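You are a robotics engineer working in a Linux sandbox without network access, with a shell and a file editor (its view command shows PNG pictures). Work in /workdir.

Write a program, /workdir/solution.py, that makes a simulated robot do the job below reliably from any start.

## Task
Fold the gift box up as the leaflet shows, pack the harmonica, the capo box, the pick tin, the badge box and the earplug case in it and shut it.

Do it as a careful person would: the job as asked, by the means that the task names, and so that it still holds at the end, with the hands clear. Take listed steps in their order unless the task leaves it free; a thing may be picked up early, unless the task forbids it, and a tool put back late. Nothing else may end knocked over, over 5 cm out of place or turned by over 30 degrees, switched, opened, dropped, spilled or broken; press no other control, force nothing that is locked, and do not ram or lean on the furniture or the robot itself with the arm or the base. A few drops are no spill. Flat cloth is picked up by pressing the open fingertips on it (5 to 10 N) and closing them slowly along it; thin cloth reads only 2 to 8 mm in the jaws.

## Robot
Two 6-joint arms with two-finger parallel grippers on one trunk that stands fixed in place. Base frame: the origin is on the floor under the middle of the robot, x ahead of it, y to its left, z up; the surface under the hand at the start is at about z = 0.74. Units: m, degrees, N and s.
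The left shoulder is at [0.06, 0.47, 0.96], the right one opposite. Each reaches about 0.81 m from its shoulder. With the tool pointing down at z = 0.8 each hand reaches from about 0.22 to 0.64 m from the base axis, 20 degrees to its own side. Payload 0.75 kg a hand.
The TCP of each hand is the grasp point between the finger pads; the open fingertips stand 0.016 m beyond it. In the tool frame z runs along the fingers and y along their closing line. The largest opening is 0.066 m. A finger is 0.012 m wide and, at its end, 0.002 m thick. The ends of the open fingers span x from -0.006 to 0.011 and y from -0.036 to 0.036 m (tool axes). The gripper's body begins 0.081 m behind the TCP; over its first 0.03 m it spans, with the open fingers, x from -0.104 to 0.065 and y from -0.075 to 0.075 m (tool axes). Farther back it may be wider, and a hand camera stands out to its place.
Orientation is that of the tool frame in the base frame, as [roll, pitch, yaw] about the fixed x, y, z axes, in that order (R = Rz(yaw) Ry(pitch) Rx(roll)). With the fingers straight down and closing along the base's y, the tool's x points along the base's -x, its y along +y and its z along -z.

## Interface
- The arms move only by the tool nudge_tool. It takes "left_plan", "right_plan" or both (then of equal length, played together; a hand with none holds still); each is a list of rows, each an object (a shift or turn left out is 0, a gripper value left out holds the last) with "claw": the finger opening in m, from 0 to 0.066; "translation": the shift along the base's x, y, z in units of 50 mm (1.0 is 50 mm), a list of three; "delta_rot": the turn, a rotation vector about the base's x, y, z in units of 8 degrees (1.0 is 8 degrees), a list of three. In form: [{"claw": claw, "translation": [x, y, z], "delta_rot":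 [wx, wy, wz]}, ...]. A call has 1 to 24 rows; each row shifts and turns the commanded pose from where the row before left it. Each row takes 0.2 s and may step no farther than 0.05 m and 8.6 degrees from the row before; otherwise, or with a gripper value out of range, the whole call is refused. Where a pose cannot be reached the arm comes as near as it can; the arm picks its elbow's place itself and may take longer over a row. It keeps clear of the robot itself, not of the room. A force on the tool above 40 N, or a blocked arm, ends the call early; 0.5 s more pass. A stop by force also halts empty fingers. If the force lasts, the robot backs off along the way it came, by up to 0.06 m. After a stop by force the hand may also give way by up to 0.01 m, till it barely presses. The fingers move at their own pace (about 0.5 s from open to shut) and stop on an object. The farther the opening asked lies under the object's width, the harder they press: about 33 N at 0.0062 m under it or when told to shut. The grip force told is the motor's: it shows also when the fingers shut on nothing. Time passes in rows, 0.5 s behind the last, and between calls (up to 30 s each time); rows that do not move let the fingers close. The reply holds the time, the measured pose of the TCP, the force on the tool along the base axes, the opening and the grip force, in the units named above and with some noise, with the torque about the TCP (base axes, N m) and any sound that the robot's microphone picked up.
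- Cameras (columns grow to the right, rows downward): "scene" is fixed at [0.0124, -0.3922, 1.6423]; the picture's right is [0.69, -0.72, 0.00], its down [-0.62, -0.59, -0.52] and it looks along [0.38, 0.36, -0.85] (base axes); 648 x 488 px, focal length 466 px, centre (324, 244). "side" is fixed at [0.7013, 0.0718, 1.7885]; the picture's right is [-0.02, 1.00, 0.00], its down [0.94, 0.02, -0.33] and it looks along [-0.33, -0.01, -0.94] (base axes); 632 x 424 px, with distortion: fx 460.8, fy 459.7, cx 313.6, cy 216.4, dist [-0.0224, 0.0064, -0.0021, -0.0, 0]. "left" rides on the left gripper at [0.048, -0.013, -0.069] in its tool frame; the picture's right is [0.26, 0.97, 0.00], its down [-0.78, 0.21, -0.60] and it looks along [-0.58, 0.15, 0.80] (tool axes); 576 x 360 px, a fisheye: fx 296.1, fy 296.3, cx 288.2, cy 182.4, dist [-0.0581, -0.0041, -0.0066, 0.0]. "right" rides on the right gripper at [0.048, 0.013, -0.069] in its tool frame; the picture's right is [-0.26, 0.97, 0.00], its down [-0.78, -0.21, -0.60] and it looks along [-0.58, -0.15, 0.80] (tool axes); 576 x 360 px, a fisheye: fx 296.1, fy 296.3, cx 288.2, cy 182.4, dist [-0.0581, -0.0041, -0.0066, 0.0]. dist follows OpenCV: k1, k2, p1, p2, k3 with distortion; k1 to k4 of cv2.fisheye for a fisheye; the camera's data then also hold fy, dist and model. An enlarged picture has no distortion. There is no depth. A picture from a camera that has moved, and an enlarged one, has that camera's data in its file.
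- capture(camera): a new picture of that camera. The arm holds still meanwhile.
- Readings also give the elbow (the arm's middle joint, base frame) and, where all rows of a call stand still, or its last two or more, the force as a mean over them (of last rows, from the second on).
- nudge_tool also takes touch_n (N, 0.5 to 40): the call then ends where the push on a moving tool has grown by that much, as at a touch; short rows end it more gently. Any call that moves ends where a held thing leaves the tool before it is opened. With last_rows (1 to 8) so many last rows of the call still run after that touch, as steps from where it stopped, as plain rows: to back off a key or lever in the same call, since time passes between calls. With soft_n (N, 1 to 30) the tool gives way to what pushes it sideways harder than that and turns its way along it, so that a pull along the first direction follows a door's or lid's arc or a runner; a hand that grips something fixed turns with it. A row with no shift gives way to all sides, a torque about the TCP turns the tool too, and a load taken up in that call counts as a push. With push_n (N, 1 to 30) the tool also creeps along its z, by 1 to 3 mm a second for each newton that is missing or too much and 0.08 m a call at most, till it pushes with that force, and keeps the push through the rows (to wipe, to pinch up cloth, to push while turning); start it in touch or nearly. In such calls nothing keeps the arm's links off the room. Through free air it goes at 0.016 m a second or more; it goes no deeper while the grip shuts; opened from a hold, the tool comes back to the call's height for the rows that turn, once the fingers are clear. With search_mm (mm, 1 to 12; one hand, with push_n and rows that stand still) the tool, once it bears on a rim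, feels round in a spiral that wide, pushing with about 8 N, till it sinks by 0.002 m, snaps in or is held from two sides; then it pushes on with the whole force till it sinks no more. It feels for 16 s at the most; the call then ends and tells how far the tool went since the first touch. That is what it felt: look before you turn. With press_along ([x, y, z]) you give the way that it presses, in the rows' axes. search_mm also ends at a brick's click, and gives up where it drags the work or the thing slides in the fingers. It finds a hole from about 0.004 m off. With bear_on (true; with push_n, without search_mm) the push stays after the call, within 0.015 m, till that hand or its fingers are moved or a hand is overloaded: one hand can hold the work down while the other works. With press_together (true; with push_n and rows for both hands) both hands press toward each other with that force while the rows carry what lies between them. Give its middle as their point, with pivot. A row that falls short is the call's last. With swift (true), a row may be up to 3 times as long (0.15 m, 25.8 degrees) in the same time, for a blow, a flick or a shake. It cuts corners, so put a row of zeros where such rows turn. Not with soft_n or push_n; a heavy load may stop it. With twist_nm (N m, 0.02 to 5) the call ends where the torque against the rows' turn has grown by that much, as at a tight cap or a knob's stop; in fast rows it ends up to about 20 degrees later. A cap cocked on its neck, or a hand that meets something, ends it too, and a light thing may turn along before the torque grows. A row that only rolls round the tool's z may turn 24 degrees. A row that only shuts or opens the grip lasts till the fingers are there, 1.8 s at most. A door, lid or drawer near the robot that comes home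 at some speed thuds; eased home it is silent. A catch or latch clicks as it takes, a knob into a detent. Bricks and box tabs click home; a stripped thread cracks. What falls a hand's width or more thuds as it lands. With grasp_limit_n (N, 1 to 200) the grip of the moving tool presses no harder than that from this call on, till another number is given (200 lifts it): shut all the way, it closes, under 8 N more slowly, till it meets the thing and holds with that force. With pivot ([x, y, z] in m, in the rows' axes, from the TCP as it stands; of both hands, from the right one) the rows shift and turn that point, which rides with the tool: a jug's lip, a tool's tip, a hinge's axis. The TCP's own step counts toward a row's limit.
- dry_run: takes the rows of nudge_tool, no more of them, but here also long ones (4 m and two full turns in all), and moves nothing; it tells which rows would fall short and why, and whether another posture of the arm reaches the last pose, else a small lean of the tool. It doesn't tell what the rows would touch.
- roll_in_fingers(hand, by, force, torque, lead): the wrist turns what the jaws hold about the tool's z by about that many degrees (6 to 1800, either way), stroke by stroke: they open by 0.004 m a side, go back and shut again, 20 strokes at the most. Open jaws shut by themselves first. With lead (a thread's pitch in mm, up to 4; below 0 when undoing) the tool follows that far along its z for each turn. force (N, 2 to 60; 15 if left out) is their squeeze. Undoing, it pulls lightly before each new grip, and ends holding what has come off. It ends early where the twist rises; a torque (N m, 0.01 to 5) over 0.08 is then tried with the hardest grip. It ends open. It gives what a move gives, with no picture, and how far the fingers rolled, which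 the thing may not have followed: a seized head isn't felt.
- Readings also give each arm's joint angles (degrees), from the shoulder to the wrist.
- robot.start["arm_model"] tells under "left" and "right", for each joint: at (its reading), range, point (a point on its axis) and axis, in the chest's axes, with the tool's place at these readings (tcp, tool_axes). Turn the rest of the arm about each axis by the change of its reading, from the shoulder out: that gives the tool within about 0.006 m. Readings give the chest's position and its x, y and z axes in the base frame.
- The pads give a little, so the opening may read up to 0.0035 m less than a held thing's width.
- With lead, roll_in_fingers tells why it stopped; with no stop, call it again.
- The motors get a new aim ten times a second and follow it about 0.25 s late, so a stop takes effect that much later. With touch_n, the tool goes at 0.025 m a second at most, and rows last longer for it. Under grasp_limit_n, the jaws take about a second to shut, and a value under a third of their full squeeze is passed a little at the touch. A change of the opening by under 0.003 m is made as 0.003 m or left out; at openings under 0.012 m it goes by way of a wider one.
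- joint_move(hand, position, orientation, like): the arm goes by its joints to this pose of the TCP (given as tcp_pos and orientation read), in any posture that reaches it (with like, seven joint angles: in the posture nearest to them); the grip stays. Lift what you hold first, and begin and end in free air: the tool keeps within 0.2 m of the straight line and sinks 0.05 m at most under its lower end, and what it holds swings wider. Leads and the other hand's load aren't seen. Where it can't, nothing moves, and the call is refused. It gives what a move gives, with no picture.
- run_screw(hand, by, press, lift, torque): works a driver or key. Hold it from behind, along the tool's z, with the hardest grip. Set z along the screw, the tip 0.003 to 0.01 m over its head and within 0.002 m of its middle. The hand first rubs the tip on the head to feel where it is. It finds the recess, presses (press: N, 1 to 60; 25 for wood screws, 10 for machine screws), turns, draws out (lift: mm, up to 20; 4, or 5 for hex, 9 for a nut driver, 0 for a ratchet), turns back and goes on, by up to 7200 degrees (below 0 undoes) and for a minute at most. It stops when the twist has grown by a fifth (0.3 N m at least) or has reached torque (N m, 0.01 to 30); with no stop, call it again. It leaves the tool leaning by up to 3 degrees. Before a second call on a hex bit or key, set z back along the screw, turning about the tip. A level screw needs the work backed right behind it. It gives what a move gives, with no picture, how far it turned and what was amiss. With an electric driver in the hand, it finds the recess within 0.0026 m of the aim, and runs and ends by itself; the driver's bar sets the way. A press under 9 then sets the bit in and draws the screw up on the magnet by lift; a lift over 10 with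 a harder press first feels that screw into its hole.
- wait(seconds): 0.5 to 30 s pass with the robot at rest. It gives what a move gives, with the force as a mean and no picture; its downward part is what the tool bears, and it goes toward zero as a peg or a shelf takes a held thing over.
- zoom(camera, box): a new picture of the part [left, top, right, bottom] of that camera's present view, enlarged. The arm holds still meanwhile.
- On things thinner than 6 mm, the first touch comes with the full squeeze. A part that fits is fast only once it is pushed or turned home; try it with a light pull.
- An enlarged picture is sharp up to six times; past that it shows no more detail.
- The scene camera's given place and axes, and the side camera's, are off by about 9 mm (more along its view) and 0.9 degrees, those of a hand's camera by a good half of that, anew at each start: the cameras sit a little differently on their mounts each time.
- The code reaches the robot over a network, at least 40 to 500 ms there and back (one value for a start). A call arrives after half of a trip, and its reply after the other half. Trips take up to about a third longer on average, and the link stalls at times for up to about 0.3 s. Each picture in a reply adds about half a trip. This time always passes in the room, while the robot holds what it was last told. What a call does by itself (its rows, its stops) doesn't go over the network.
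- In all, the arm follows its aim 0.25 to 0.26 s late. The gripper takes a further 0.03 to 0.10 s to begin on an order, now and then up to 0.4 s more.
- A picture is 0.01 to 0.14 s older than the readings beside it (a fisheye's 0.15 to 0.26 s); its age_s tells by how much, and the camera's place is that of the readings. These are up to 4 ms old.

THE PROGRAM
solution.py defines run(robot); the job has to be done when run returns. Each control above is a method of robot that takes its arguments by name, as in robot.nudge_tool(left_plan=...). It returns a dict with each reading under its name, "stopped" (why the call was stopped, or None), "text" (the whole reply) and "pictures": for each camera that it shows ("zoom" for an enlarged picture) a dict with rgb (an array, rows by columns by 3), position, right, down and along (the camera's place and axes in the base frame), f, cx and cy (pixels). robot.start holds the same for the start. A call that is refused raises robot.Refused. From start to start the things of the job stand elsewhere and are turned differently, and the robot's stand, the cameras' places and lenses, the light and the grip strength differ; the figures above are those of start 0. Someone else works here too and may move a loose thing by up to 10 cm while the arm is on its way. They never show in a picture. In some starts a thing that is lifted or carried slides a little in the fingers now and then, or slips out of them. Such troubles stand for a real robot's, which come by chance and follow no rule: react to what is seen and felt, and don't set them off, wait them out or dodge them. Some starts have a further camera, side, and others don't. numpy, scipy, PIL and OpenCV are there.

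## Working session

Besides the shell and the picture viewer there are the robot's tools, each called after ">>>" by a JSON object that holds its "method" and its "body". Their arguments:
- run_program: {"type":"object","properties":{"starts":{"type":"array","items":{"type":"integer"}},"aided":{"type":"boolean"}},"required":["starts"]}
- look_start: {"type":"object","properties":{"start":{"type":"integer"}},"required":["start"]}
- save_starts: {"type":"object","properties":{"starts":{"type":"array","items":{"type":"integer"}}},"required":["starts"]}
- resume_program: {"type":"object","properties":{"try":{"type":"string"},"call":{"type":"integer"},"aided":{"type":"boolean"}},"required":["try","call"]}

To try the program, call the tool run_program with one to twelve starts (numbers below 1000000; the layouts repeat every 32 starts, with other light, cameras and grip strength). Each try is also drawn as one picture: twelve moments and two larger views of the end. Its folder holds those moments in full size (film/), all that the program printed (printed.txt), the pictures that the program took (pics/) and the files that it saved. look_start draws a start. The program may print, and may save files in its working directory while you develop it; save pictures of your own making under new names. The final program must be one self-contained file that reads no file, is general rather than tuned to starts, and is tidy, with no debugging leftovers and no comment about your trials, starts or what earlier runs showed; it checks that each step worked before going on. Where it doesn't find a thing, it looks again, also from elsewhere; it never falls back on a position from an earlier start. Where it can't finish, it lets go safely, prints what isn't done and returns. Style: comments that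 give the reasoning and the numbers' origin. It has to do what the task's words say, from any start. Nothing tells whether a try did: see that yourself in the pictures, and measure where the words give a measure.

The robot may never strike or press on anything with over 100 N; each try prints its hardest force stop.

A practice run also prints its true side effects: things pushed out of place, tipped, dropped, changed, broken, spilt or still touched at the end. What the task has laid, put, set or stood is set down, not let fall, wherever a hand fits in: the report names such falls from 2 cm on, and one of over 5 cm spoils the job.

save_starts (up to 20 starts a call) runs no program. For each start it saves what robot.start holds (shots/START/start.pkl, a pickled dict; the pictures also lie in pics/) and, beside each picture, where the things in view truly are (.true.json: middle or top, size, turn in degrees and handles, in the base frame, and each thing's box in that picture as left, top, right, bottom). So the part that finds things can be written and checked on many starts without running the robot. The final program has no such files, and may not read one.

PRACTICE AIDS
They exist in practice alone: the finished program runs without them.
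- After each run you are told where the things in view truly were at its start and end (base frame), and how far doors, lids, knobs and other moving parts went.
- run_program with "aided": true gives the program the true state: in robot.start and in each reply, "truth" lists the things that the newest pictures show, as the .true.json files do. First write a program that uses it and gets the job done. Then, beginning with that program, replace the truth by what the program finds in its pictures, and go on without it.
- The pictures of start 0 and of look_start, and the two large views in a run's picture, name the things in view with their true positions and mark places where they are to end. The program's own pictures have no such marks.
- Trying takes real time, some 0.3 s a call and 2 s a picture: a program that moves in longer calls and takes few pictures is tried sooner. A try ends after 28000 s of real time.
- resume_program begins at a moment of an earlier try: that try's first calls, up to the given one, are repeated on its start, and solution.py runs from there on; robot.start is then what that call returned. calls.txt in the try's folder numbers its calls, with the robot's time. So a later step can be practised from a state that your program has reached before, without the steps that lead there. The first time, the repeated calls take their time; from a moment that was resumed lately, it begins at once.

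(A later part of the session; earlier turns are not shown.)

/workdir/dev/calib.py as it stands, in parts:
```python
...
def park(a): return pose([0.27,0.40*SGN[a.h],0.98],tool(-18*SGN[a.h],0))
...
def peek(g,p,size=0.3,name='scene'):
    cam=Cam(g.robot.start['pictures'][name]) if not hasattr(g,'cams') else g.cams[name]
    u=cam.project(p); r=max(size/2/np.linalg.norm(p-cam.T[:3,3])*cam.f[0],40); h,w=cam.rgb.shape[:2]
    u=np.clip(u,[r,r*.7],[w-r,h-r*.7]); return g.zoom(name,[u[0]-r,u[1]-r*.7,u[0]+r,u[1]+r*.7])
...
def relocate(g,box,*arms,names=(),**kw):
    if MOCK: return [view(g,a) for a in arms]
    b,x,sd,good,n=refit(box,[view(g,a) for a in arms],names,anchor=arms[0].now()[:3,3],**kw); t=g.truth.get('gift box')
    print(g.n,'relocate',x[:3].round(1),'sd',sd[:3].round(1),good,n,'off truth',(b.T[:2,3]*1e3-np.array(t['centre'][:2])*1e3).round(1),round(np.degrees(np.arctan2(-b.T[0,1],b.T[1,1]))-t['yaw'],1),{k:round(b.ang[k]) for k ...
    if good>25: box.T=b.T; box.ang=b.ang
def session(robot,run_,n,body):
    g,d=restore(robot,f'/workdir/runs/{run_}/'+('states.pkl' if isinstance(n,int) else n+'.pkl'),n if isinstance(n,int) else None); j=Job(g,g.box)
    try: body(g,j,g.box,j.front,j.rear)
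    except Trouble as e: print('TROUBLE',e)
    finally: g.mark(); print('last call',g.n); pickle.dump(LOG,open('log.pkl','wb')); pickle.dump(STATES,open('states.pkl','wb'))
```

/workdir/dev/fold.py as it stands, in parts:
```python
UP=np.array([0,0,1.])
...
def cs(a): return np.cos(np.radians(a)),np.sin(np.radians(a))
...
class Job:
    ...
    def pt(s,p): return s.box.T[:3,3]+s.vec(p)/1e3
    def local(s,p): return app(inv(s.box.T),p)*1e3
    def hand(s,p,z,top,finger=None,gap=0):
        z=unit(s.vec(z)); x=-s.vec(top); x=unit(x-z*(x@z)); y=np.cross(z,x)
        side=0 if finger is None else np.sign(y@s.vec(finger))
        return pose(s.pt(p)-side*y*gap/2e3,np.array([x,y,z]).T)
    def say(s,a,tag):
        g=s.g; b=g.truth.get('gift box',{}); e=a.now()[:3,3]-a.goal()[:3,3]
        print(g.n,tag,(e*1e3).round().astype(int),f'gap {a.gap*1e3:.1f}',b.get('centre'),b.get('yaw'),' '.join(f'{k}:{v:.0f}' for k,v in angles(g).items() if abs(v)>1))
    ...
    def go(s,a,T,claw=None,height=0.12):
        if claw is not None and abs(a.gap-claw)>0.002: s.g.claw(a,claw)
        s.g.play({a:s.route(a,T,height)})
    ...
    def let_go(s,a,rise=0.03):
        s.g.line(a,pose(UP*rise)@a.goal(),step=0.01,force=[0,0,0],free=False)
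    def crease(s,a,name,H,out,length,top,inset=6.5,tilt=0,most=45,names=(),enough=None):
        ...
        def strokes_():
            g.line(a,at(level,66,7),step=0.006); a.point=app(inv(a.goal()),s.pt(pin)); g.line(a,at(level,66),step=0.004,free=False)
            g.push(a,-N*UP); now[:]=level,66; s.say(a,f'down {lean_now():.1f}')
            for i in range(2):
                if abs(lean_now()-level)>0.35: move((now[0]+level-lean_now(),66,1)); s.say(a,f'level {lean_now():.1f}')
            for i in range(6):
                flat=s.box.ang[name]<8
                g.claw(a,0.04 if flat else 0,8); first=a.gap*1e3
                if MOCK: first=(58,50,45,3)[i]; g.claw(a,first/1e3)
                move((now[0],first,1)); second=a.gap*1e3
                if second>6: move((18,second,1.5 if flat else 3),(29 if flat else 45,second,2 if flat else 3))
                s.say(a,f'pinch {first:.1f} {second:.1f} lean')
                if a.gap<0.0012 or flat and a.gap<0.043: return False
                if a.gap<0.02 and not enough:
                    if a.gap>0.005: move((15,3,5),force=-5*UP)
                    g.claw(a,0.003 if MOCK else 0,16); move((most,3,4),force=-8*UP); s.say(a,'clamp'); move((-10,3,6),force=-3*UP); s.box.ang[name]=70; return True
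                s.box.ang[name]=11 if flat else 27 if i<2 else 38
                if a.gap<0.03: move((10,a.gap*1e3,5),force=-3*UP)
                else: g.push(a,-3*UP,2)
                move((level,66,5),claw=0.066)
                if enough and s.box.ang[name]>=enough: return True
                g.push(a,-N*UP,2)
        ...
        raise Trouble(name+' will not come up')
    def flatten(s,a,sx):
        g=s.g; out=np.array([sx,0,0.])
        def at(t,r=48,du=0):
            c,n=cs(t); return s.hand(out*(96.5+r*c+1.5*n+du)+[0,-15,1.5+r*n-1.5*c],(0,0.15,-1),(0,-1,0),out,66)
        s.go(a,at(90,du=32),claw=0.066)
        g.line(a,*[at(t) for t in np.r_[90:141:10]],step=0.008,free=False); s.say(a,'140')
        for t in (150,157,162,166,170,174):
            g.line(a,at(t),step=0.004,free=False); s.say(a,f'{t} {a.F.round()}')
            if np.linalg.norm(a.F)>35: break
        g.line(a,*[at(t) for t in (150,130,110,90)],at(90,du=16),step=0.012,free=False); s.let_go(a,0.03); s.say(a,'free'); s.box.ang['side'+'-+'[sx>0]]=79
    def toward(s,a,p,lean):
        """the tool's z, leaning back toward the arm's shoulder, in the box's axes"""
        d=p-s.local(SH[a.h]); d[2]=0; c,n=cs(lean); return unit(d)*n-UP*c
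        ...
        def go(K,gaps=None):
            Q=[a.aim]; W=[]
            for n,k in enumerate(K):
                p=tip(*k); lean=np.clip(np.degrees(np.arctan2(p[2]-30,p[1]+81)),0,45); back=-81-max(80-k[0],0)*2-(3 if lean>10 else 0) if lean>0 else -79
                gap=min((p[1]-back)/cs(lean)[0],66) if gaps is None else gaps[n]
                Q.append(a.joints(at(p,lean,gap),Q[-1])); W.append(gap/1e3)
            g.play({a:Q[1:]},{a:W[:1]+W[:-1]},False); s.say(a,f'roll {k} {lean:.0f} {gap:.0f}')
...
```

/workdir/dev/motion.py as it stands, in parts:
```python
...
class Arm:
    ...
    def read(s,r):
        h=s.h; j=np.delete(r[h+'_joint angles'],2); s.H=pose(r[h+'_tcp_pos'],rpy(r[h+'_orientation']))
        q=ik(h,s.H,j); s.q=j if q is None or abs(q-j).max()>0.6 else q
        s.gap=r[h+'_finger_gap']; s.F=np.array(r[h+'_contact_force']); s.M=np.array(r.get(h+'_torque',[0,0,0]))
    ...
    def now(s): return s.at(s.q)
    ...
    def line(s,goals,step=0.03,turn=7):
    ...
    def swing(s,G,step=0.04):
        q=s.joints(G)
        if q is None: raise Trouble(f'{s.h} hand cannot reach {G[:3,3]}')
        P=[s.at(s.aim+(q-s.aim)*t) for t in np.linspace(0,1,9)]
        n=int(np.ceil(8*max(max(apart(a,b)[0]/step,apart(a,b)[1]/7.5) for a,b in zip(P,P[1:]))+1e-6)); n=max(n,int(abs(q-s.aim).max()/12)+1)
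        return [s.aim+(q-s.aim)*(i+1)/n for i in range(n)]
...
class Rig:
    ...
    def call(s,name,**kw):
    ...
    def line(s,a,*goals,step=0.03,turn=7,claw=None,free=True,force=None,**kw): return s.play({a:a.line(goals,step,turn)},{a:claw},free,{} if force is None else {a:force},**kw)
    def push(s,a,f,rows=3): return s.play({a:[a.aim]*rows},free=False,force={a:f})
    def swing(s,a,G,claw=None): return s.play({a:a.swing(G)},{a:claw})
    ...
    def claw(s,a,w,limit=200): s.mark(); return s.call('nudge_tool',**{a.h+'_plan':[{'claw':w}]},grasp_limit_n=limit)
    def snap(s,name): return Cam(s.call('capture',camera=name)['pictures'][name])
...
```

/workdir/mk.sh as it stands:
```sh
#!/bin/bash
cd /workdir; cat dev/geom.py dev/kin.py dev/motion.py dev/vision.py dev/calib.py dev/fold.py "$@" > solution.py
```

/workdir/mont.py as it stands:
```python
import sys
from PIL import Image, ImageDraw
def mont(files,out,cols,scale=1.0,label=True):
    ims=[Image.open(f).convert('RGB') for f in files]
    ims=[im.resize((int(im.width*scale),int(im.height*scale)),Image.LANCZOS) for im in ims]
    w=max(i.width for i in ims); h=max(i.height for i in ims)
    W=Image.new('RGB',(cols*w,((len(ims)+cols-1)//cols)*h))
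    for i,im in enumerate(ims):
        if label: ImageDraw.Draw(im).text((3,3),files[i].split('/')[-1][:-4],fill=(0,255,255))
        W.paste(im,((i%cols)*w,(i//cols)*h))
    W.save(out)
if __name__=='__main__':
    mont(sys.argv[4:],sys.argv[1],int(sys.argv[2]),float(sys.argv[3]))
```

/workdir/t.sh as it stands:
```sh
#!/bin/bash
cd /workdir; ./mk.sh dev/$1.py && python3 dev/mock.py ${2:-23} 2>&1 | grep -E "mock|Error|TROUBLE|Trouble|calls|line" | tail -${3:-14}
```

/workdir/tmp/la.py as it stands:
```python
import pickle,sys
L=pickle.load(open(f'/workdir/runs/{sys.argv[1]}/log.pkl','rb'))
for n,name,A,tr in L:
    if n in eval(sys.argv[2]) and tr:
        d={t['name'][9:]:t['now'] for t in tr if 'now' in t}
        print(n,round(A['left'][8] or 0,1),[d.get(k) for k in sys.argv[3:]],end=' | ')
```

>>> {"method": "resume_program", "body": {"try": "044_start23", "call": 232, "aided": true}}

```text
start 23: the program ran to its end; ended at 601 s after 16 calls; force stops 0; side effects: gift box front is still touched; gift box inner is still touched; picture: runs/045_start23/film.png
truly, at the start (base frame, m): gift box middle [0.388, -0.06, 0.741], turned -4.0 degrees; harmonica middle [0.428, -0.369, 0.75], turned -20.0 degrees; gift box inside top [0.388, -0.059, 0.743], turned -4.0 degrees; capo box middle [0.598, -0.346, 0.75], turned 98.0 degrees; pick tin middle [0.325, -0.477, 0.749], turned 149.0 degrees; badge box middle [0.291, 0.298, 0.749], turned 172.0 degrees; earplug case middle [0.473, 0.441, 0.75], turned -24.0 degrees; gift box inner wall middle [0.375, -0.222, 0.741], turned to -0.0 degrees (shut 90.0, open 0.0); gift box wall top middle [0.378, -0.193, 0.741], turned to -0.0 degrees (shut 90.0, open 0.0); gift box front wall middle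 [0.38, -0.163, 0.741], turned to -0.0 degrees (shut 90.0, open 0.0); gift box right front ear middle [0.503, -0.172, 0.741], turned to -0.0 degrees (shut 90.0, open 0.0); gift box left front ear middle [0.257, -0.153, 0.741], turned to -0.0 degrees (shut 90.0, open 0.0); gift box left back ear middle [0.273, 0.051, 0.741], turned to 0.0 degrees (shut 90.0, open 0.0); gift box left lid wing middle [0.291, 0.152, 0.741], turned to 0.0 degrees (shut 90.0, open 0.0); gift box left side middle [0.265, -0.051, 0.741], turned to 0.0 degrees (shut 90.0, open 0.0); gift box back wall middle [0.395, 0.043, 0.741], turned to -0.0 degrees (shut 90.0, open 0.0)
truly, at the end (base frame, m): gift box middle [0.393, -0.074, 0.795], turned -4.0 degrees; harmonica middle [0.424, -0.359, 0.75], turned -20.0 degrees; gift box inside top [0.393, -0.072, 0.796], turned -4.0 degrees; capo box middle [0.598, -0.346, 0.75], turned 98.0 degrees; pick tin middle [0.325, -0.477, 0.749], turned 149.0 degrees; badge box middle [0.291, 0.298, 0.749], turned 172.0 degrees; earplug case middle [0.473, 0.441, 0.75], turned -24.0 degrees; gift box inner wall middle [0.39, -0.127, 0.84], turned to 105.8 degrees (shut 90.0, open 0.0); gift box front wall middle [0.389, -0.145, 0.835], turned to 88.3 degrees (shut 90.0, open 0.0); gift box wall top middle [0.389, -0.138, 0.863], turned to 47.6 degrees (shut 90.0, open 0.0); gift box left side middle [0.296, -0.063, 0.821], turned to 88.0 degrees (shut 90.0, open 0.0); gift box right front ear middle [0.456, -0.145, 0.834], turned to 89.5 degrees (shut 90.0, open 0.0); gift box left front ear middle [0.321, -0.137, 0.835], turned to 89.5 degrees (shut 90.0, open 0.0); gift box right side middle [0.49, -0.075, 0.821], turned to 89.1 degrees (shut 90.0,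 open 0.0); gift box left back ear middle [0.291, 0.036, 0.803], turned to -22.2 degrees (shut 90.0, open 0.0); gift box back wall middle [0.399, 0.028, 0.777], turned to 0.3 degrees (shut 90.0, open 0.0)
truly, parts that move: gift box inner wall turns from 90 (shut) to 0 (open) degrees: -0 at the start, -0 to 126.6 on the way, 105.8 at the end; gift box wall top turns from 90 (shut) to 0 (open) degrees: -0 at the start, -0 to 62.1 on the way, 47.6 at the end; gift box front wall turns from 90 (shut) to 0 (open) degrees: -0 at the start, -0.1 to 90.5 on the way, 88.3 at the end; gift box right front ear turns from 90 (shut) to 0 (open) degrees: -0 at the start, -42.5 to 145.4 on the way, 89.5 at the end; gift box left front ear turns from 90 (shut) to 0 (open) degrees: -0 at the start, -22 to 142.6 on the way, 89.5 at the end; gift box left back ear turns from 90 (shut) to 0 (open) degrees: 0 at the start, -22.2 to 0 on the way, -22.2 at the end; gift box left lid wing turns from 90 (shut) to 0 (open) degrees: 0 at the start, 0 to 0.1 on the way, 0.1 at the end; gift box left side turns from 90 (shut) to 0 (open) degrees: 0 at the start, 0 to 90.5 on the way, 88 at the end
233 leant [1 0 1] gap 8.6 [0.393, -0.06, 0.741] -3.0 inner wall:120 wall top:60 front wall:90 +front ear:90 -front ear:90 -side:88 +back ear:-43 +side:89
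pinch at [  4.04 -71.29  13.41]
237 over [0 0 0] gap 0.0 [0.393, -0.058, 0.742] -3.0 inner wall:119 wall top:60 front wall:90 +front ear:90 -front ear:90 -back ear:-22 -side:88 +side:89
238 on [-1 -1  2] gap 0.0 [0.393, -0.058, 0.742] -3.0 inner wall:119 wall top:60 front wall:90 +front ear:90 -front ear:90 -back ear:-22 -side:88 +side:89
239 push 10 [ 1. -4.  9.] [-64.8 -70.2  59.5] [ 0 -2  1] gap 0.0 [0.393, -0.058, 0.742] -3.0 inner wall:119 wall top:60 front wall:90 +front ear:90 -front ear:90 -back ear:-22 -side:88 +side:89
240 push 16 [-2.  7. 14.] [-64.8 -70.1  59.4] [ 0 -2  0] gap 0.0 [0.393, -0.058, 0.741] -3.0 inner wall:119 wall top:60 front wall:90 +front ear:90 -front ear:90 -back ear:-22 -side:88 +side:89
241 push 22 [-0.  6. 19.] [-64.9 -69.4  59.2] [ 0 -1  0] gap 0.0 [0.393, -0.058, 0.741] -3.0 inner wall:119 wall top:61 front wall:90 +front ear:90 -front ear:90 -back ear:-22 -side:88 +side:89
242 push 28 [ 2. -4. 21.] [-64.9 -69.2  59.1] [ 0 -1  0] gap 0.0 [0.393, -0.058, 0.741] -3.0 inner wall:118 wall top:62 front wall:90 +front ear:90 -front ear:90 -back ear:-22 -side:88 +side:89
245 off [ 1 -1  1] gap 0.0 [0.393, -0.058, 0.741] -3.0 inner wall:118 wall top:62 front wall:90 +front ear:90 -front ear:90 -back ear:-22 -side:88 +side:89
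246 open [3 1 1] gap 29.8 [0.393, -0.068, 0.742] -3.0 inner wall:106 wall top:48 front wall:88 +front ear:90 -front ear:90 -back ear:-22 -side:88 +side:89
247 free [ 2 -1 -2] gap 30.0 [0.393, -0.074, 0.794] -4.0 inner wall:106 wall top:48 front wall:88 +front ear:90 -front ear:90 -back ear:-22 -side:88 +side:89
last call 248
```

```bash
cd /workdir && ls runs/045_start23/pics runs/045_start23/film; python3 tmp/la.py 045_start23 "range(232,249)" "front wall" "wall top" "inner wall"; python3 mont.py tmp/m.png 2 1.0 runs/045_start23/pics/*zoom.png
```

```text
runs/045_start23/film:
00_472s.png
01_472s.png
02_503s.png
03_503s.png
04_531s.png
05_531s.png
06_560s.png
07_560s.png
08_591s.png
09_591s.png
10_601s.png
11_601s.png

runs/045_start23/pics:
279_zoom.json
279_zoom.png
291_zoom.json
291_zoom.png
296_zoom.json
296_zoom.png
233 581.5 [90.5, 59.8, 119.6] | 234 583.7 [90.5, 60.0, 119.5] | 235 587.3 [90.5, 60.1, 119.4] | 236 588.9 [90.5, 60.1, 119.4] | 237 589.7 [90.5, 60.1, 119.4] | 238 590.7 [90.5, 60.1, 119.4] | 239 591.9 [90.5, 60.2, 119.3] | 240 593.1 [90.5, 60.5, 119.0] | 241 594.3 [90.5, 60.9, 118.7] | 242 595.5 [90.4, 61.5, 118.1] | 243 0 [90.4, 61.6, 118.0] | 244 596.6 [90.4, 62.1, 117.5] | 245 597.9 [90.4, 62.1, 117.6] | 246 598.8 [88.4, 48.3, 106.4] | 247 600.9 [88.3, 47.6, 105.9] | 248 0 [88.3, 47.6, 105.8] | 
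```

View /workdir/tmp/m.png

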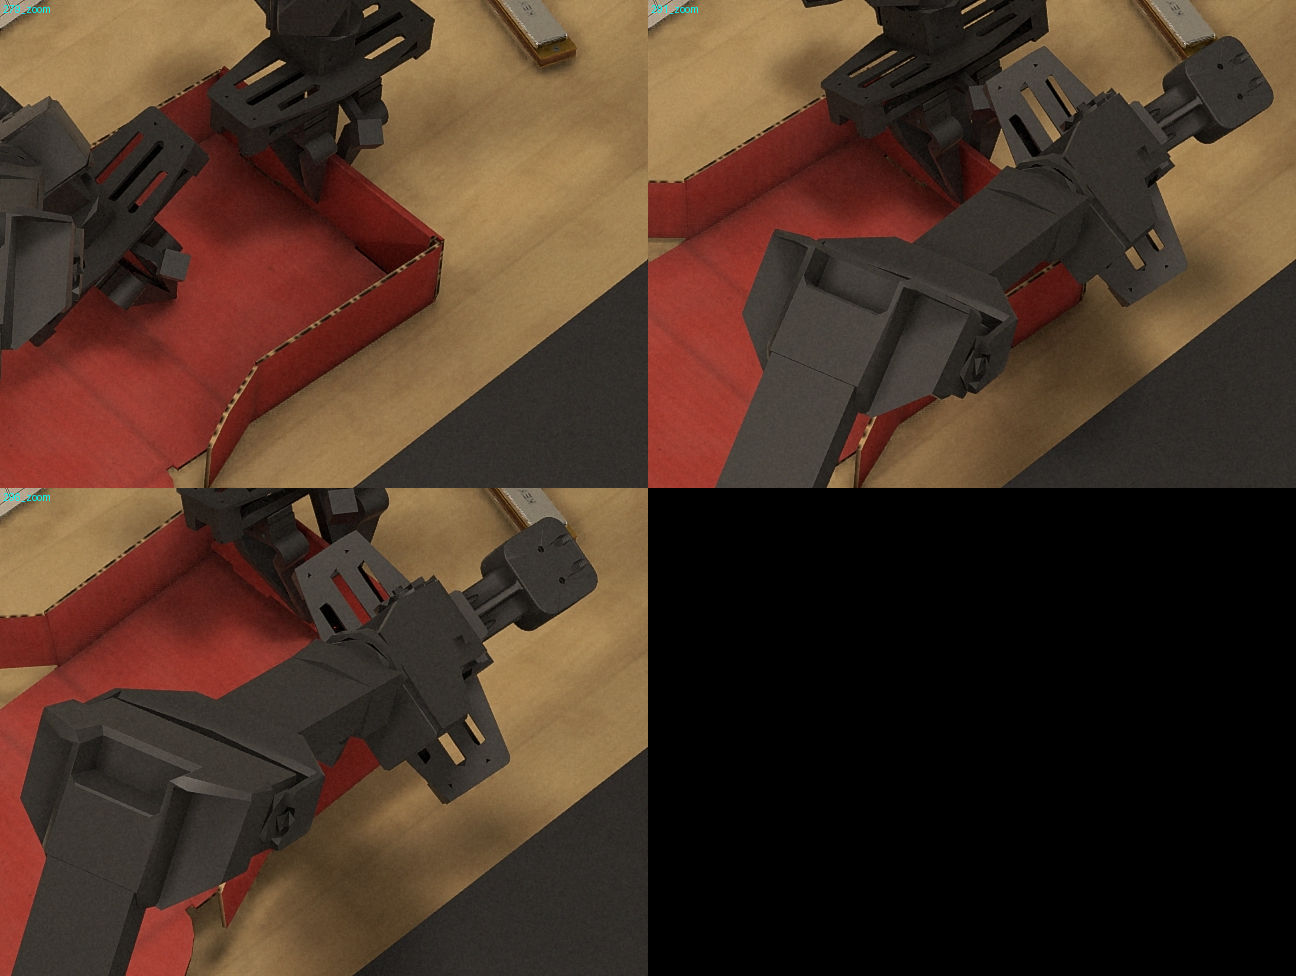

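```bash
cd /workdir && cat > dev/e17.py <<'E'
def body(g,j,box,F,B):
    for lim in (10,6,4):
        g.claw(F,0.0,lim); j.say(F,f'limit {lim} {g.last["right_grasp_force"]} {j.local(B.now()[:3,3]).round(1)} {B.F.round()}')
    g.claw(F,0.013,200); j.say(F,f'13 {j.local(B.now()[:3,3]).round(1)} {B.F.round()}')
    g.claw(F,0.0,12); j.say(F,f'12N {j.local(B.now()[:3,3]).round(1)} {B.F.round()}')
    g.claw(F,0.0,200); j.say(F,f'33N {j.local(B.now()[:3,3]).round(1)} {B.F.round()}')
    z=(0.6,-0.42,-1); top=(0,-1,0); p=np.array([-65,-70,59.])
    j.let_go(B,0.01); g.line(B,j.hand(p+[-30,60,60],z,top)); j.say(B,'off'); g.claw(F,0.016); j.say(F,'open'); g.claw(F,0.066); j.say(F,'open'); j.let_go(F,0.07); j.say(F,'free'); g.snap('right')
def run(robot): session(robot,'045_start23',243,body)
E
./t.sh e17
```

```text
calls 12 time 9.500000000000002
```

>>> {"method": "resume_program", "body": {"try": "045_start23", "call": 243, "aided": true}}

```text
start 23: the program ran to its end; ended at 609 s after 12 calls; force stops 0; side effects: none; picture: runs/046_start23/film.png
truly, at the start (base frame, m): gift box middle [0.388, -0.06, 0.741], turned -4.0 degrees; harmonica middle [0.428, -0.369, 0.75], turned -20.0 degrees; gift box inside top [0.388, -0.059, 0.743], turned -4.0 degrees; capo box middle [0.598, -0.346, 0.75], turned 98.0 degrees; pick tin middle [0.325, -0.477, 0.749], turned 149.0 degrees; badge box middle [0.291, 0.298, 0.749], turned 172.0 degrees; earplug case middle [0.473, 0.441, 0.75], turned -24.0 degrees; gift box inner wall middle [0.375, -0.222, 0.741], turned to -0.0 degrees (shut 90.0, open 0.0); gift box wall top middle [0.378, -0.193, 0.741], turned to -0.0 degrees (shut 90.0, open 0.0); gift box front wall middle [0.38, -0.163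, 0.741], turned to -0.0 degrees (shut 90.0, open 0.0); gift box right front ear middle [0.503, -0.172, 0.741], turned to -0.0 degrees (shut 90.0, open 0.0); gift box left front ear middle [0.257, -0.153, 0.741], turned to -0.0 degrees (shut 90.0, open 0.0); gift box left back ear middle [0.273, 0.051, 0.741], turned to 0.0 degrees (shut 90.0, open 0.0); gift box left lid wing middle [0.291, 0.152, 0.741], turned to 0.0 degrees (shut 90.0, open 0.0); gift box left side middle [0.265, -0.051, 0.741], turned to 0.0 degrees (shut 90.0, open 0.0); gift box back wall middle [0.395, 0.043, 0.741], turned to -0.0 degrees (shut 90.0, open 0.0)
truly, at the end (base frame, m): gift box middle [0.394, -0.058, 0.742], turned -3.0 degrees; harmonica middle [0.424, -0.359, 0.75], turned -20.0 degrees; gift box inside top [0.394, -0.056, 0.743], turned -3.0 degrees; capo box middle [0.598, -0.346, 0.75], turned 98.0 degrees; pick tin middle [0.325, -0.477, 0.749], turned 149.0 degrees; badge box middle [0.291, 0.298, 0.749], turned 172.0 degrees; earplug case middle [0.473, 0.441, 0.75], turned -24.0 degrees; gift box inner wall middle [0.389, -0.141, 0.797], turned to 71.2 degrees (shut 90.0, open 0.0); gift box wall top middle [0.388, -0.166, 0.787], turned to 40.7 degrees (shut 90.0, open 0.0); gift box front wall middle [0.389, -0.15, 0.763], turned to 52.1 degrees (shut 90.0, open 0.0); gift box right front ear middle [0.458, -0.136, 0.769], turned to 86.5 degrees (shut 90.0, open 0.0); gift box left side middle [0.297, -0.053, 0.768], turned to 88.6 degrees (shut 90.0, open 0.0); gift box right side middle [0.491, -0.063, 0.768], turned to 88.8 degrees (shut 90.0, open 0.0); gift box left back ear middle [0.291, 0.048, 0.768], turned to -22.2 degrees (shut 90.0, open 0.0); gift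 box back wall middle [0.399, 0.046, 0.742], turned to 0.0 degrees (shut 90.0, open 0.0); gift box right back ear middle [0.515, 0.031, 0.768], turned to -42.5 degrees (shut 90.0, open 0.0)
truly, parts that move: gift box inner wall turns from 90 (shut) to 0 (open) degrees: -0 at the start, -0 to 120.4 on the way, 71.2 at the end; gift box wall top turns from 90 (shut) to 0 (open) degrees: -0 at the start, -0 to 73.7 on the way, 40.7 at the end; gift box front wall turns from 90 (shut) to 0 (open) degrees: -0 at the start, -0 to 90.5 on the way, 52.1 at the end; gift box right front ear turns from 90 (shut) to 0 (open) degrees: -0 at the start, -0 to 90.1 on the way, 86.5 at the end; gift box left front ear turns from 90 (shut) to 0 (open) degrees: -0 at the start, -0 to -0 on the way, -0 at the end; gift box left back ear turns from 90 (shut) to 0 (open) degrees: 0 at the start, -22.2 to 0 on the way, -22.2 at the end; gift box left lid wing turns from 90 (shut) to 0 (open) degrees: 0 at the start, 0 to 0 on the way, 0 at the end; gift box left side turns from 90 (shut) to 0 (open) degrees: 0 at the start, 0 to 88.6 on the way, 88.6 at the end
244 limit 10 11.2 [-65.  -69.1  58.8] [ 2. -4. 22.] [2 2 1] gap 8.6 [0.393, -0.058, 0.741] -3.0 inner wall:117 wall top:62 front wall:90 +front ear:90 -back ear:-22 -side:88 +back ear:-43 +side:89
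245 limit 6 12.3 [-65.  -69.   58.7] [ 3. -3. 22.] [2 2 1] gap 8.6 [0.393, -0.058, 0.741] -3.0 inner wall:117 wall top:63 front wall:90 +front ear:90 -back ear:-22 -side:88 +back ear:-43 +side:89
246 limit 4 11.2 [-65.  -69.   58.7] [ 3. -4. 23.] [2 2 1] gap 8.6 [0.393, -0.058, 0.741] -3.0 inner wall:116 wall top:64 front wall:90 +front ear:90 -back ear:-22 -side:88 +back ear:-43 +side:89
247 13 [-65.  -68.6  58.4] [ 2. -4. 22.] [2 1 1] gap 12.8 [0.393, -0.058, 0.741] -3.0 inner wall:109 wall top:69 front wall:90 +front ear:90 -back ear:-22 -side:88 +back ear:-43 +side:89
248 12N [-65.  -68.5  58.3] [ 3. -3. 22.] [3 2 1] gap 10.0 [0.393, -0.059, 0.741] -3.0 inner wall:109 wall top:69 front wall:90 +front ear:90 -back ear:-22 -side:88 +back ear:-43 +side:89
249 33N [-65.1 -68.4  57.7] [ 1. -3. 23.] [2 1 1] gap 8.4 [0.393, -0.059, 0.741] -3.0 inner wall:107 wall top:74 front wall:90 +front ear:90 -back ear:-22 -side:88 +back ear:-42 +side:89
251 off [ 2 -1 -2] gap 0.0 [0.393, -0.058, 0.741] -3.0 inner wall:107 wall top:74 front wall:90 +front ear:90 -back ear:-22 -side:88 +back ear:-42 +side:89
252 open [2 1 0] gap 14.8 [0.393, -0.061, 0.742] -3.0 inner wall:111 wall top:62 front wall:90 +front ear:90 -back ear:-22 -side:88 +back ear:-42 +side:89
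253 open [3 1 0] gap 65.6 [0.394, -0.062, 0.742] -3.0 inner wall:71 wall top:41 front wall:57 +front ear:87 -back ear:-22 -side:89 +back ear:-42 +side:89
254 free [ 3 -1 -2] gap 65.6 [0.394, -0.058, 0.742] -3.0 inner wall:71 wall top:41 front wall:52 +front ear:86 -back ear:-22 -side:89 +back ear:-42 +side:89
last call 255
```

```bash
cd /workdir && cat > dev/e17.py <<'E'
def body(g,j,box,F,B):
    def st(t): j.say(F,f'{t} {j.local(B.now()[:3,3]).round(1)} {B.F.round()}')
    g.claw(F,0.013,200); st('13')
    g.call('wait',seconds=3); st('w')
    for f in (32,36,40,44):
        g.push(B,-f*UP); st(f'push {f}'); g.call('wait',seconds=3); st('w')
    g.call('wait',seconds=20); st('w')
    z=(0.6,-0.42,-1); top=(0,-1,0); p=np.array([-65,-70,59.])
    j.let_go(B,0.01); g.line(B,j.hand(p+[-30,60,60],z,top)); j.say(B,'off'); g.claw(F,0.016); j.say(F,'open'); g.claw(F,0.066); j.say(F,'open'); j.let_go(F,0.07); j.say(F,'free'); g.snap('right')
def run(robot): session(robot,'046_start23',249,body)
E
./t.sh e17
```

```text
   ## mock call 252 {'lfish-side-': 14}
   ## mock call 254 {'lfish-side-': 12}
   ## mock call 256 {'lfish-side-': 8}
   ## mock call 258 {'lfish-side-': 5}
   ## mock call 261 {'lfish-side-': 12}
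calls 17 time 45.60000000000001
```

>>> {"method": "resume_program", "body": {"try": "046_start23", "call": 249, "aided": true}}

```text
start 23: the program ran to its end; ended at 622 s after 9 calls; force stops 1, the hardest at 40 N; side effects: none; picture: runs/047_start23/film.png
truly, at the start (base frame, m): gift box middle [0.388, -0.06, 0.741], turned -4.0 degrees; harmonica middle [0.428, -0.369, 0.75], turned -20.0 degrees; gift box inside top [0.388, -0.059, 0.743], turned -4.0 degrees; capo box middle [0.598, -0.346, 0.75], turned 98.0 degrees; pick tin middle [0.325, -0.477, 0.749], turned 149.0 degrees; badge box middle [0.291, 0.298, 0.749], turned 172.0 degrees; earplug case middle [0.473, 0.441, 0.75], turned -24.0 degrees; gift box inner wall middle [0.375, -0.222, 0.741], turned to -0.0 degrees (shut 90.0, open 0.0); gift box wall top middle [0.378, -0.193, 0.741], turned to -0.0 degrees (shut 90.0, open 0.0); gift box front wall middle [0.38, -0.163, 0.741], turned to -0.0 degrees (shut 90.0, open 0.0); gift box right front ear middle [0.503, -0.172, 0.741], turned to -0.0 degrees (shut 90.0, open 0.0); gift box left front ear middle [0.257, -0.153, 0.741], turned to -0.0 degrees (shut 90.0, open 0.0); gift box left back ear middle [0.273, 0.051, 0.741], turned to 0.0 degrees (shut 90.0, open 0.0); gift box left lid wing middle [0.291, 0.152, 0.741], turned to 0.0 degrees (shut 90.0, open 0.0); gift box left side middle [0.265, -0.051, 0.741], turned to 0.0 degrees (shut 90.0, open 0.0); gift box back wall middle [0.395, 0.043, 0.741], turned to -0.0 degrees (shut 90.0, open 0.0)
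truly, at the end (base frame, m): gift box middle [0.391, -0.058, 0.742], turned -3.0 degrees; harmonica middle [0.424, -0.359, 0.75], turned -20.0 degrees; gift box inside top [0.391, -0.057, 0.743], turned -3.0 degrees; capo box middle [0.598, -0.346, 0.75], turned 98.0 degrees; pick tin middle [0.325, -0.477, 0.749], turned 149.0 degrees; badge box middle [0.291, 0.298, 0.749], turned 172.0 degrees; earplug case middle [0.473, 0.441, 0.75], turned -24.0 degrees; gift box front wall middle [0.387, -0.135, 0.768], turned to 89.5 degrees (shut 90.0, open 0.0); gift box inner wall middle [0.387, -0.128, 0.768], turned to 86.6 degrees (shut 90.0, open 0.0); gift box wall top middle [0.387, -0.132, 0.794], turned to 92.7 degrees (shut 90.0, open 0.0); gift box left front ear middle [0.32, -0.128, 0.768], turned to 89.6 degrees (shut 90.0, open 0.0); gift box left side middle [0.295, -0.053, 0.768], turned to 89.7 degrees (shut 90.0, open 0.0); gift box right side middle [0.488, -0.063, 0.768], turned to 89.7 degrees (shut 90.0, open 0.0); gift box left back ear middle [0.289, 0.048, 0.768], turned to -22.2 degrees (shut 90.0, open 0.0); gift box back wall middle [0.397, 0.045, 0.742], turned to -0.0 degrees (shut 90.0, open 0.0); gift box right back ear middle [0.512, 0.03, 0.768], turned to -42.5 degrees (shut 90.0, open 0.0)
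truly, parts that move: gift box inner wall turns from 90 (shut) to 0 (open) degrees: -0 at the start, -0 to 118 on the way, 86.6 at the end; gift box wall top turns from 90 (shut) to 0 (open) degrees: -0 at the start, -0 to 93.8 on the way, 92.7 at the end; gift box front wall turns from 90 (shut) to 0 (open) degrees: -0 at the start, -0 to 90.6 on the way, 89.5 at the end; gift box right front ear turns from 90 (shut) to 0 (open) degrees: -0 at the start, -0 to -0 on the way, -0 at the end; gift box left front ear turns from 90 (shut) to 0 (open) degrees: -0 at the start, -0 to 90.1 on the way, 89.6 at the end; gift box left back ear turns from 90 (shut) to 0 (open) degrees: 0 at the start, -22.2 to 0 on the way, -22.2 at the end; gift box left lid wing turns from 90 (shut) to 0 (open) degrees: 0 at the start, 0 to 0 on the way, 0 at the end; gift box left side turns from 90 (shut) to 0 (open) degrees: 0 at the start, 0 to 89.7 on the way, 89.7 at the end
250 !! ['heard: click, click']
250 13 [-65.1 -67.8  57.2] [ 2. -4. 24.] [3 1 0] gap 13.4 [0.393, -0.059, 0.741] -3.0 inner wall:99 wall top:80 front wall:90 -front ear:90 -back ear:-22 -side:89 +back ear:-42 +side:89
251 w [-65.2 -67.8  57.1] [ 2. -5. 22.] [3 1 0] gap 13.4 [0.393, -0.058, 0.741] -3.0 inner wall:99 wall top:80 front wall:90 -front ear:90 -back ear:-22 -side:89 +back ear:-42 +side:89
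252 push 32 [-65.2 -67.6  57. ] [ 2. -8. 25.] [3 1 0] gap 13.4 [0.393, -0.058, 0.741] -3.0 inner wall:97 wall top:82 front wall:90 -front ear:90 -back ear:-22 -side:89 +back ear:-42 +side:89
253 w [-65.1 -67.2  56.4] [ 2. -5. 24.] [ 3  1 -1] gap 13.4 [0.393, -0.058, 0.741] -3.0 inner wall:94 wall top:86 front wall:90 -front ear:90 -back ear:-22 -side:89 +back ear:-42 +side:89
254 push 36 [-65.2 -66.9  56. ] [ 2. -5. 25.] [ 3  1 -1] gap 13.4 [0.393, -0.058, 0.741] -3.0 inner wall:91 wall top:89 front wall:91 -front ear:90 -back ear:-22 -side:89 +back ear:-42 +side:89
255 w [-65.2 -66.8  55.8] [ 3. -7. 25.] [ 3  0 -1] gap 13.4 [0.393, -0.058, 0.741] -3.0 inner wall:89 wall top:91 front wall:90 -front ear:90 -back ear:-22 -side:89 +back ear:-42 +side:89
256 push 40 [-65.3 -66.7  56. ] [  7. -18.  27.] [ 3  0 -1] gap 13.4 [0.393, -0.058, 0.741] -3.0 inner wall:88 wall top:92 front wall:91 -front ear:90 -back ear:-22 -side:90 +back ear:-42 +side:90
257 w [-65.4 -66.5  55.7] [  7. -17.  27.] [ 2  0 -1] gap 13.4 [0.393, -0.058, 0.741] -3.0 inner wall:86 wall top:94 front wall:91 -front ear:90 -back ear:-22 -side:90 +back ear:-42 +side:90
258 !! ['stopped in row 3 (left hand): the force on the tool passed its limit at 40 N (the readings are from after the ']
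TROUBLE stopped in row 3 (left hand): the force on the tool passed its limit at 40 N (the readings are from after the stop); the commanded pose is now the measured one
last call 258
```

```bash
cd /workdir && grep -v "^  " runs/034_start23/printed.txt | cut -c1-150 | tail -62; cat runs/043_start23/solution.py | tail -32; cat tmp/overbend.py
```

```text
49 relocate [0.2 1.4 0. ] sd [0.8 1.1 0.3] 162 164 off truth [ 1.8 -1.8] -0.3 {}
52 down -2.2 [2 4 2] gap 66.0 [0.388, -0.06, 0.741] -4.0 
55 pinch 60.8 60.8 lean [-3  2  0] gap 50.8 [0.387, -0.061, 0.741] -4.0 -side:32
61 pinch 52.4 52.4 lean [-1  1  2] gap 49.0 [0.392, -0.061, 0.741] -4.0 -side:58
67 pinch 43.8 43.6 lean [0 2 2] gap 40.6 [0.393, -0.061, 0.741] -4.0 -side:78
73 pinch 32.0 13.6 lean [-2  4  3] gap 16.0 [0.392, -0.06, 0.742] -5.0 -side:112
76 clamp [2 3 2] gap 4.2 [0.394, -0.061, 0.742] -5.0 -side:125
79 raised [ 1  0 -1] gap 27.2 [0.401, -0.063, 0.742] -4.0 -side:68
82 relocate [12.9 -5.   0.6] sd [1.  0.8 0.3] 215 218 off truth [ 1.8 -3.9] 0.4 {'side-': 69}
85 relocate [-1.2 -1.2 -0.1] sd [1.  1.4 0.3] 135 135 off truth [ 0.7 -5.3] 0.3 {'side-': 69}
88 down -1.6 [2 1 0] gap 66.0 [0.401, -0.063, 0.742] -4.0 -side:68
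91 pinch 57.6 57.6 lean [ 0  2 -2] gap 45.2 [0.402, -0.063, 0.742] -4.0 -side:68 +side:11
97 pinch 53.2 52.8 lean [2 1 1] gap 48.8 [0.399, -0.062, 0.741] -5.0 -side:68 +side:58
103 pinch 43.8 36.4 lean [-1 -1 -4] gap 20.2 [0.402, -0.064, 0.741] -5.0 -side:67 +side:108
108 pinch 21.0 2.0 lean [7 1 1] gap 2.0 [0.411, -0.062, 0.741] -4.0 -side:67 +side:88
110 clamp [ 4 -2  2] gap 3.4 [0.402, -0.065, 0.741] -5.0 -side:67 +side:128
113 raised [ 2 -1 -3] gap 27.2 [0.39, -0.065, 0.742] -5.0 -side:67 +side:68
116 relocate [-8.8 -0.7 -1.8] sd [1.1 0.7 0.3] 209 211 off truth [ 2.8 -3.9] -0.5 {'side-': 68, 'side+': 68}
119 relocate [-0.3  0.8  0.1] sd [1.2 0.8 0.3] 65 65 off truth [ 2.1 -3. ] -0.4 {}
122 down -1.9 [ 0 -1  0] gap 65.4 [0.39, -0.065, 0.742] -5.0 -side:67 +side:68
125 pinch 53.2 53.2 lean [ 0 -2  2] gap 52.2 [0.39, -0.065, 0.742] -5.0 inner wall:23 wall top:10 -side:67 +side:68
131 pinch 48.2 48.0 lean [ 1 -1  2] gap 47.8 [0.394, -0.061, 0.742] -5.0 inner wall:45 wall top:4 -side:67 +side:68
135 raised [2 0 1] gap 66.0 [0.393, -0.065, 0.742] -5.0 inner wall:19 -side:67 +side:68
138 relocate [ 3.7 -0.9 -0.1] sd [1.2 0.8 0.2] 234 235 off truth [ 2.6 -3.8] -0.4 {'side-': 68, 'side+': 68, 'inner': 21}
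145 !! ['stopped in row 9 (right hand): the force on the tool passed its limit at 40 N (the readings are from after the']
TROUBLE stopped in row 9 (right hand): the force on the tool passed its limit at 40 N (the readings are from after the stop); the commanded pose is no
last call 145
            c,n=cs(70); return p(52)-(52-d)*np.array([0,-c,n]) if f+t+i<70 else p(d)
        def at(p,lean,gap): c,n=cs(lean); return s.hand(p,(0,n,-c),top,(0,c,n),gap)
        def go(K,gaps=None):
            Q=[a.aim]; W=[]
            for n,k in enumerate(K):
                p=tip(*k); lean=np.clip(np.degrees(np.arctan2(p[2]-30,p[1]+81)),0,45); back=-81-max(86-k[0],0)*0.9-(3 if lean>10 else 0) if lean>0 else -79
                gap=min((p[1]-back)/cs(lean)[0],66) if gaps is None else gaps[n]
                Q.append(a.joints(at(p,lean,gap),Q[-1])); W.append(gap/1e3)
            g.play({a:Q[1:]},{a:W[:1]+W[:-1]},False); s.say(a,f'roll {k} {lean:.0f} {gap:.0f}')
        def steps(n,*K): return np.concatenate([np.linspace(p,q,n+1)[1:] for p,q in zip(K,K[1:])])
        p=tip(0,0,start); s.go(a,at(p+[0,-16,0],45,0),claw=0); g.line(a,at(p+[0,-3,0],45,0),step=0.007)
        go(steps(4,(0,0,start,33),(12,7,46,33),(35,11,55,33)),[0]*8)
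        go([(35,11,55,33)]*9,[14,21,28,35,42,50,58,66,66])
        K=[(35,11,55,33),(50,12,57,33),(64,13,60,33),(74,15,65,33),(80,20,72,33),(83,26,82,34),(84,33,93,36),(85,42,106,39),(86,52,118,42),(88,60,119,42)]
        for p,q in zip(K,K[1:]): go(steps(4,p,q))
        g.line(a,s.hand((0,-73,16),(0,0,-1),top),claw=0.006,free=False); s.say(a,'pinched')
        g.line(a,s.hand((0,-73,7),(0,0,-1),top),step=0.003,free=False); s.say(a,'down')
def body(g,j,box,F,B):
    j.hold(B,(0,100,0),(0,-0.6,-1),(1,0,0),20)
    a=F
    for sx,plan in ((-1,((157,0),(157,30),(157,0))),(1,((174,0),(174,30),(185,0)))):
        out=np.array([sx,0,0.]); nm=('left','right')[sx>0]+' side'
        def at(t,r=48,du=0):
            c,n=cs(t); return j.hand(out*(96.5+r*c+1.5*n+du)+[0,-15,1.5+r*n-1.5*c],(0,0.15,-1),(0,-1,0),out,66)
        def say(tag): print(tag,g.truth['gift box '+nm]['now'],a.F.round(),((a.now()-a.goal())[:3,3]*1e3).round())
        j.go(a,at(90,du=32),claw=0.066)
        for most,secs in plan:
            g.line(a,*[at(t) for t in np.r_[90:141:10]],step=0.008,free=False); g.line(a,*[at(t) for t in np.r_[150:most:7,most]],step=0.003,free=False); say('pressed')
            if secs: g.call('wait',seconds=secs); say('held')
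            g.line(a,*[at(t) for t in (150,130,110,90)],at(90,du=16),step=0.008,free=False); say('free')
        g.call('wait',seconds=20); say('later'); j.let_go(a,0.03)
def run(robot): session(robot,'038_start23',154,body)
    def overbend(s,a,name,H,out,top,inset=44,tilt=0,last=13,lean=45,names=()):
        g=s.g; H=np.array(H,float); out=np.array(out,float); top=np.array(top,float); along=np.cross(UP,out)
        def at(lean,gap,z=0,back=0):
            c,n=cs(lean); d=out*n-UP*c; d=d*cs(tilt)[0]+along*cs(tilt)[1]
            y=out*c+UP*n; x=np.cross(y,d); x*=np.sign(x@top)
            return s.hand(H-out*(inset-back)+UP*(2.5+z+5*abs(cs(tilt)[1])+1.9*max(n,0)),d,x,-out,gap)
        def move(l0,l1,g0,g1,n,force):
            a.point=app(inv(at(l1,g1)),s.pt(H-out*inset)); Q=[a.aim]; W=np.linspace(g0,g1,n+1)
            for l,w in zip(np.linspace(l0,l1,n+1)[1:],W[1:]): Q+=[a.joints(at(l,w),Q[-1])]
            if any(q is None for q in Q): raise Trouble('crease out of reach')
            g.play({a:Q[1:]+Q[-1:]},{a:W/1e3},False,{a:-force*UP},grasp_limit_n=200); s.say(a,f'over {l1} {g1} F {a.F.round()}')
        s.go(a,at(5,66,30,12),claw=0.066); relocate(g,s.box,a,names=names)
        g.line(a,at(8,66,8),step=0.008); a.point=app(inv(a.goal()),s.pt(H-out*inset)); g.line(a,at(8,66),step=0.004,free=False); g.push(a,-12*UP)
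        move(8,lean,66,66,9,14); move(lean,lean,66,38,7,17); move(lean,lean,38,last,6,21)
        move(lean,lean-5,last,45,8,8); move(lean-5,8,45,66,6,3); s.let_go(a,0.075); s.say(a,'raised'); s.box.ang[name]=88
```

```bash
cd /workdir && python3 - <<'E'
s=open('dev/fold.py').read()
a=s.index("    def flatten(s,a,sx):"); b=s.index("    def toward(s")
s=s[:a]+'''    def flatten(s,a,name,H,out,r,z,top,most,secs=20):
        g=s.g; out=np.array(out,float); H=np.array(H,float)
        def at(t,du=0):
            c,n=cs(t); return s.hand(H+out*(r*c+1.5*n+du)+UP*(1.5+r*n-1.5*c),z,top,out,66)
        s.go(a,at(90,du=32),claw=0.066); g.line(a,*[at(t) for t in np.r_[90:141:10]],step=0.008,free=False)
        g.line(a,*[at(t) for t in np.r_[147:most-2:7,most]],step=0.003,free=False); s.say(a,f'pressed {a.F.round()}')
        g.call('wait',seconds=secs); s.say(a,'held')
        g.line(a,*[at(t) for t in (150,130,110,90)],at(90,du=16),step=0.012,free=False); s.let_go(a,0.03); s.say(a,'free'); s.box.ang[name]=90
    def back_ear(s,a,sx,last=148,lean=20,secs=20):
        """pushes a back ear round with the shut fingertips"""
        g=s.g; name='back ear'+'-+'[sx>0]; H=np.array([sx*96.5,73.3,38]); z=s.toward(a,H,lean); top=(1,0,0)
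        R=s.box.T[:3,:3].T@s.hand(H,z,top)[:3,:3]
        tip=np.array([[x,y*(1.9+0.47*d),-d] for d in (0,15/cs(lean)[0]) for x in (5+0.18*d,-5-0.376*d) for y in (-1,1)])@R.T
        def at(t,off=0):
            c,n=cs(t); along=np.array([-sx*n,c,0]); normal=np.array([sx*c,n,0]); k=(tip@normal).argmin()
            return s.hand(H+along*36+normal*(1.5+off)-tip[k]*[1,1,0],z,top)
        t=s.box.ang[name]; s.go(a,at(t,12),claw=0)
        g.line(a,*[at(t) for t in np.arange(last,t,-12)[::-1]],step=0.012,free=False); s.say(a,'ear over'); g.call('wait',seconds=secs); s.say(a,'held')
        g.line(a,*[at(t) for t in np.linspace(last,90,5)],at(90,10),step=0.015,free=False); s.let_go(a,0.05); s.say(a,'ear free'); s.box.ang[name]=90
'''+s[b:]
s=s.replace("g.claw(a,0.04 if flat else 0,8)","g.claw(a,(length-13)/1e3 if flat else 0,8)").replace("flat and a.gap<0.043","flat and a.gap<(length-10)/1e3")
open('dev/fold.py','w').write(s)
E
cat > dev/e18.py <<'E'
def body(g,j,box,F,B):
    box.ang.update({'front':90,'top':90,'inner':90,'side-':90,'side+':90,'front ear-':90,'front ear+':90})
    z=(0.6,-0.42,-1); top=(0,-1,0); p=np.array([-65,-70,59.])
    j.let_go(B,0.01); g.line(B,j.hand(p+[-30,60,60],z,top)); j.say(B,'off')
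    g.line(F,j.hand((3,-71,12),(0,0,-1),(1,0,0)),turn=4,free=False); g.claw(F,0.003 if MOCK else 0); F.point=np.zeros(3); g.push(F,-10*UP)
    j.go(B,j.hand((0,130,130),(0,0,-1),(0,-1,0)),claw=0.066); relocate(g,box,B,names=['back ear-','back ear+'])
    j.back_ear(B,-1); j.back_ear(B,1)
    g.push(F,[0,0,0]); g.claw(F,0.03); j.let_go(F,0.07); g.swing(F,park(F))
    j.crease(B,'wing-',(-91.8,217,0),(-1,0,0),45,(0,-1,0))
    j.crease(B,'wing+',(91.8,217,0),(1,0,0),45,(0,-1,0),names=['wing-'])
    j.crease(B,'flap',(0,272.7,0),(0,1,0),45,(1,0,0),names=['wing-','wing+'])
    peek(g,j.pt((0,100,20)),0.5)
def run(robot): session(robot,'047_start23',255,body)
E
./t.sh e18 23 40
```

```text
   ## mock call 271 {'left q3': 28, 'ld405-leaflet': 10}
   ## mock call 272 {'ld405-leaflet': 15, 'Lbar-Rbar': 9}
   ## mock call 274 {'Lbar-Rbar': 8}
   ## mock call 313 {'lbar-table': 12}
   ## mock call 314 {'lbar-table': 4}
   ## mock call 322 {'lbar-leaflet': 14}
   ## mock call 323 {'lbar-leaflet': 14}
   ## mock call 332 {'lbar-leaflet': 15}
   ## mock call 333 {'lbar-leaflet': 15}
   ## mock call 334 {'lbar-leaflet': 15}
   ## mock call 336 {'lbar-table': 4}
   ## mock call 337 {'lbar-table': 6}
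   ## mock call 339 {'lbar-leaflet': 15}
   ## mock call 340 {'lbar-leaflet': 15}
   ## mock call 341 {'lbar-leaflet': 15}
   ## mock call 343 {'lbar-table': 3}
   ## mock call 344 {'lbar-table': 5}
   ## mock call 346 {'lbar-leaflet': 15}
   ## mock call 347 {'lbar-leaflet': 15}
   ## mock call 348 {'lbar-leaflet': 15}
   ## mock call 349 {'lfish-wing+': 14}
   ## mock call 351 {'lbar-table': -1}
   ## mock call 352 {'lbar-table': 4}
   ## mock call 388 {'lbar-table': 10}
   ## mock call 389 {'lbar-table': 1, 'ld405-wing+': 8}
calls 137 time 236.8
```

```bash
cd /workdir && sed -i "s/def back_ear(s,a,sx,last=148,lean=20,secs=20)/def back_ear(s,a,sx,last=148,lean=27,secs=20)/; s/z=s.toward(a,H,lean); top=(1,0,0)/z=s.toward(a,H,lean); top=z*[1,1,0]/" dev/fold.py && ./t.sh e18 23 40 | head -8
```

```text
   ## mock call 272 {'Lbar-Rbar': 8}
   ## mock call 274 {'Lbar-Rbar': 8}
   ## mock call 313 {'lbar-table': 12}
   ## mock call 314 {'lbar-table': 4}
   ## mock call 322 {'lbar-leaflet': 14}
   ## mock call 323 {'lbar-leaflet': 14}
   ## mock call 332 {'lbar-leaflet': 15}
   ## mock call 333 {'lbar-leaflet': 15}
```

```bash
cd /workdir && sed -i "s/top=z\*\[1,1,0\]/top=(0,-1,0)/" dev/fold.py && ./t.sh e18 23 40 | head -4
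```

```text
   ## mock call 266 {'lbar-platform': 10}
   ## mock call 267 {'lbar-platform': 15}
   ## mock call 272 {'Ld405-Rbar': 12}
   ## mock call 274 {'Ld405-Rbar': 11}
```

```bash
cd /workdir && sed -i "s/z=s.toward(a,H,lean); top=(0,-1,0)/z=s.toward(a,H,lean if sx>0 else 5); top=(-0.3,1,0) if sx>0 else (0,-1,0)/" dev/fold.py && ./t.sh e18 23 40 | head -4
```

```text
   ## mock call 273 {'Lfish-Rbar': 13}
   ## mock call 275 {'Lfish-Rbar': 12}
   ## mock call 315 {'lbar-table': 12}
   ## mock call 316 {'lbar-table': 4}
```

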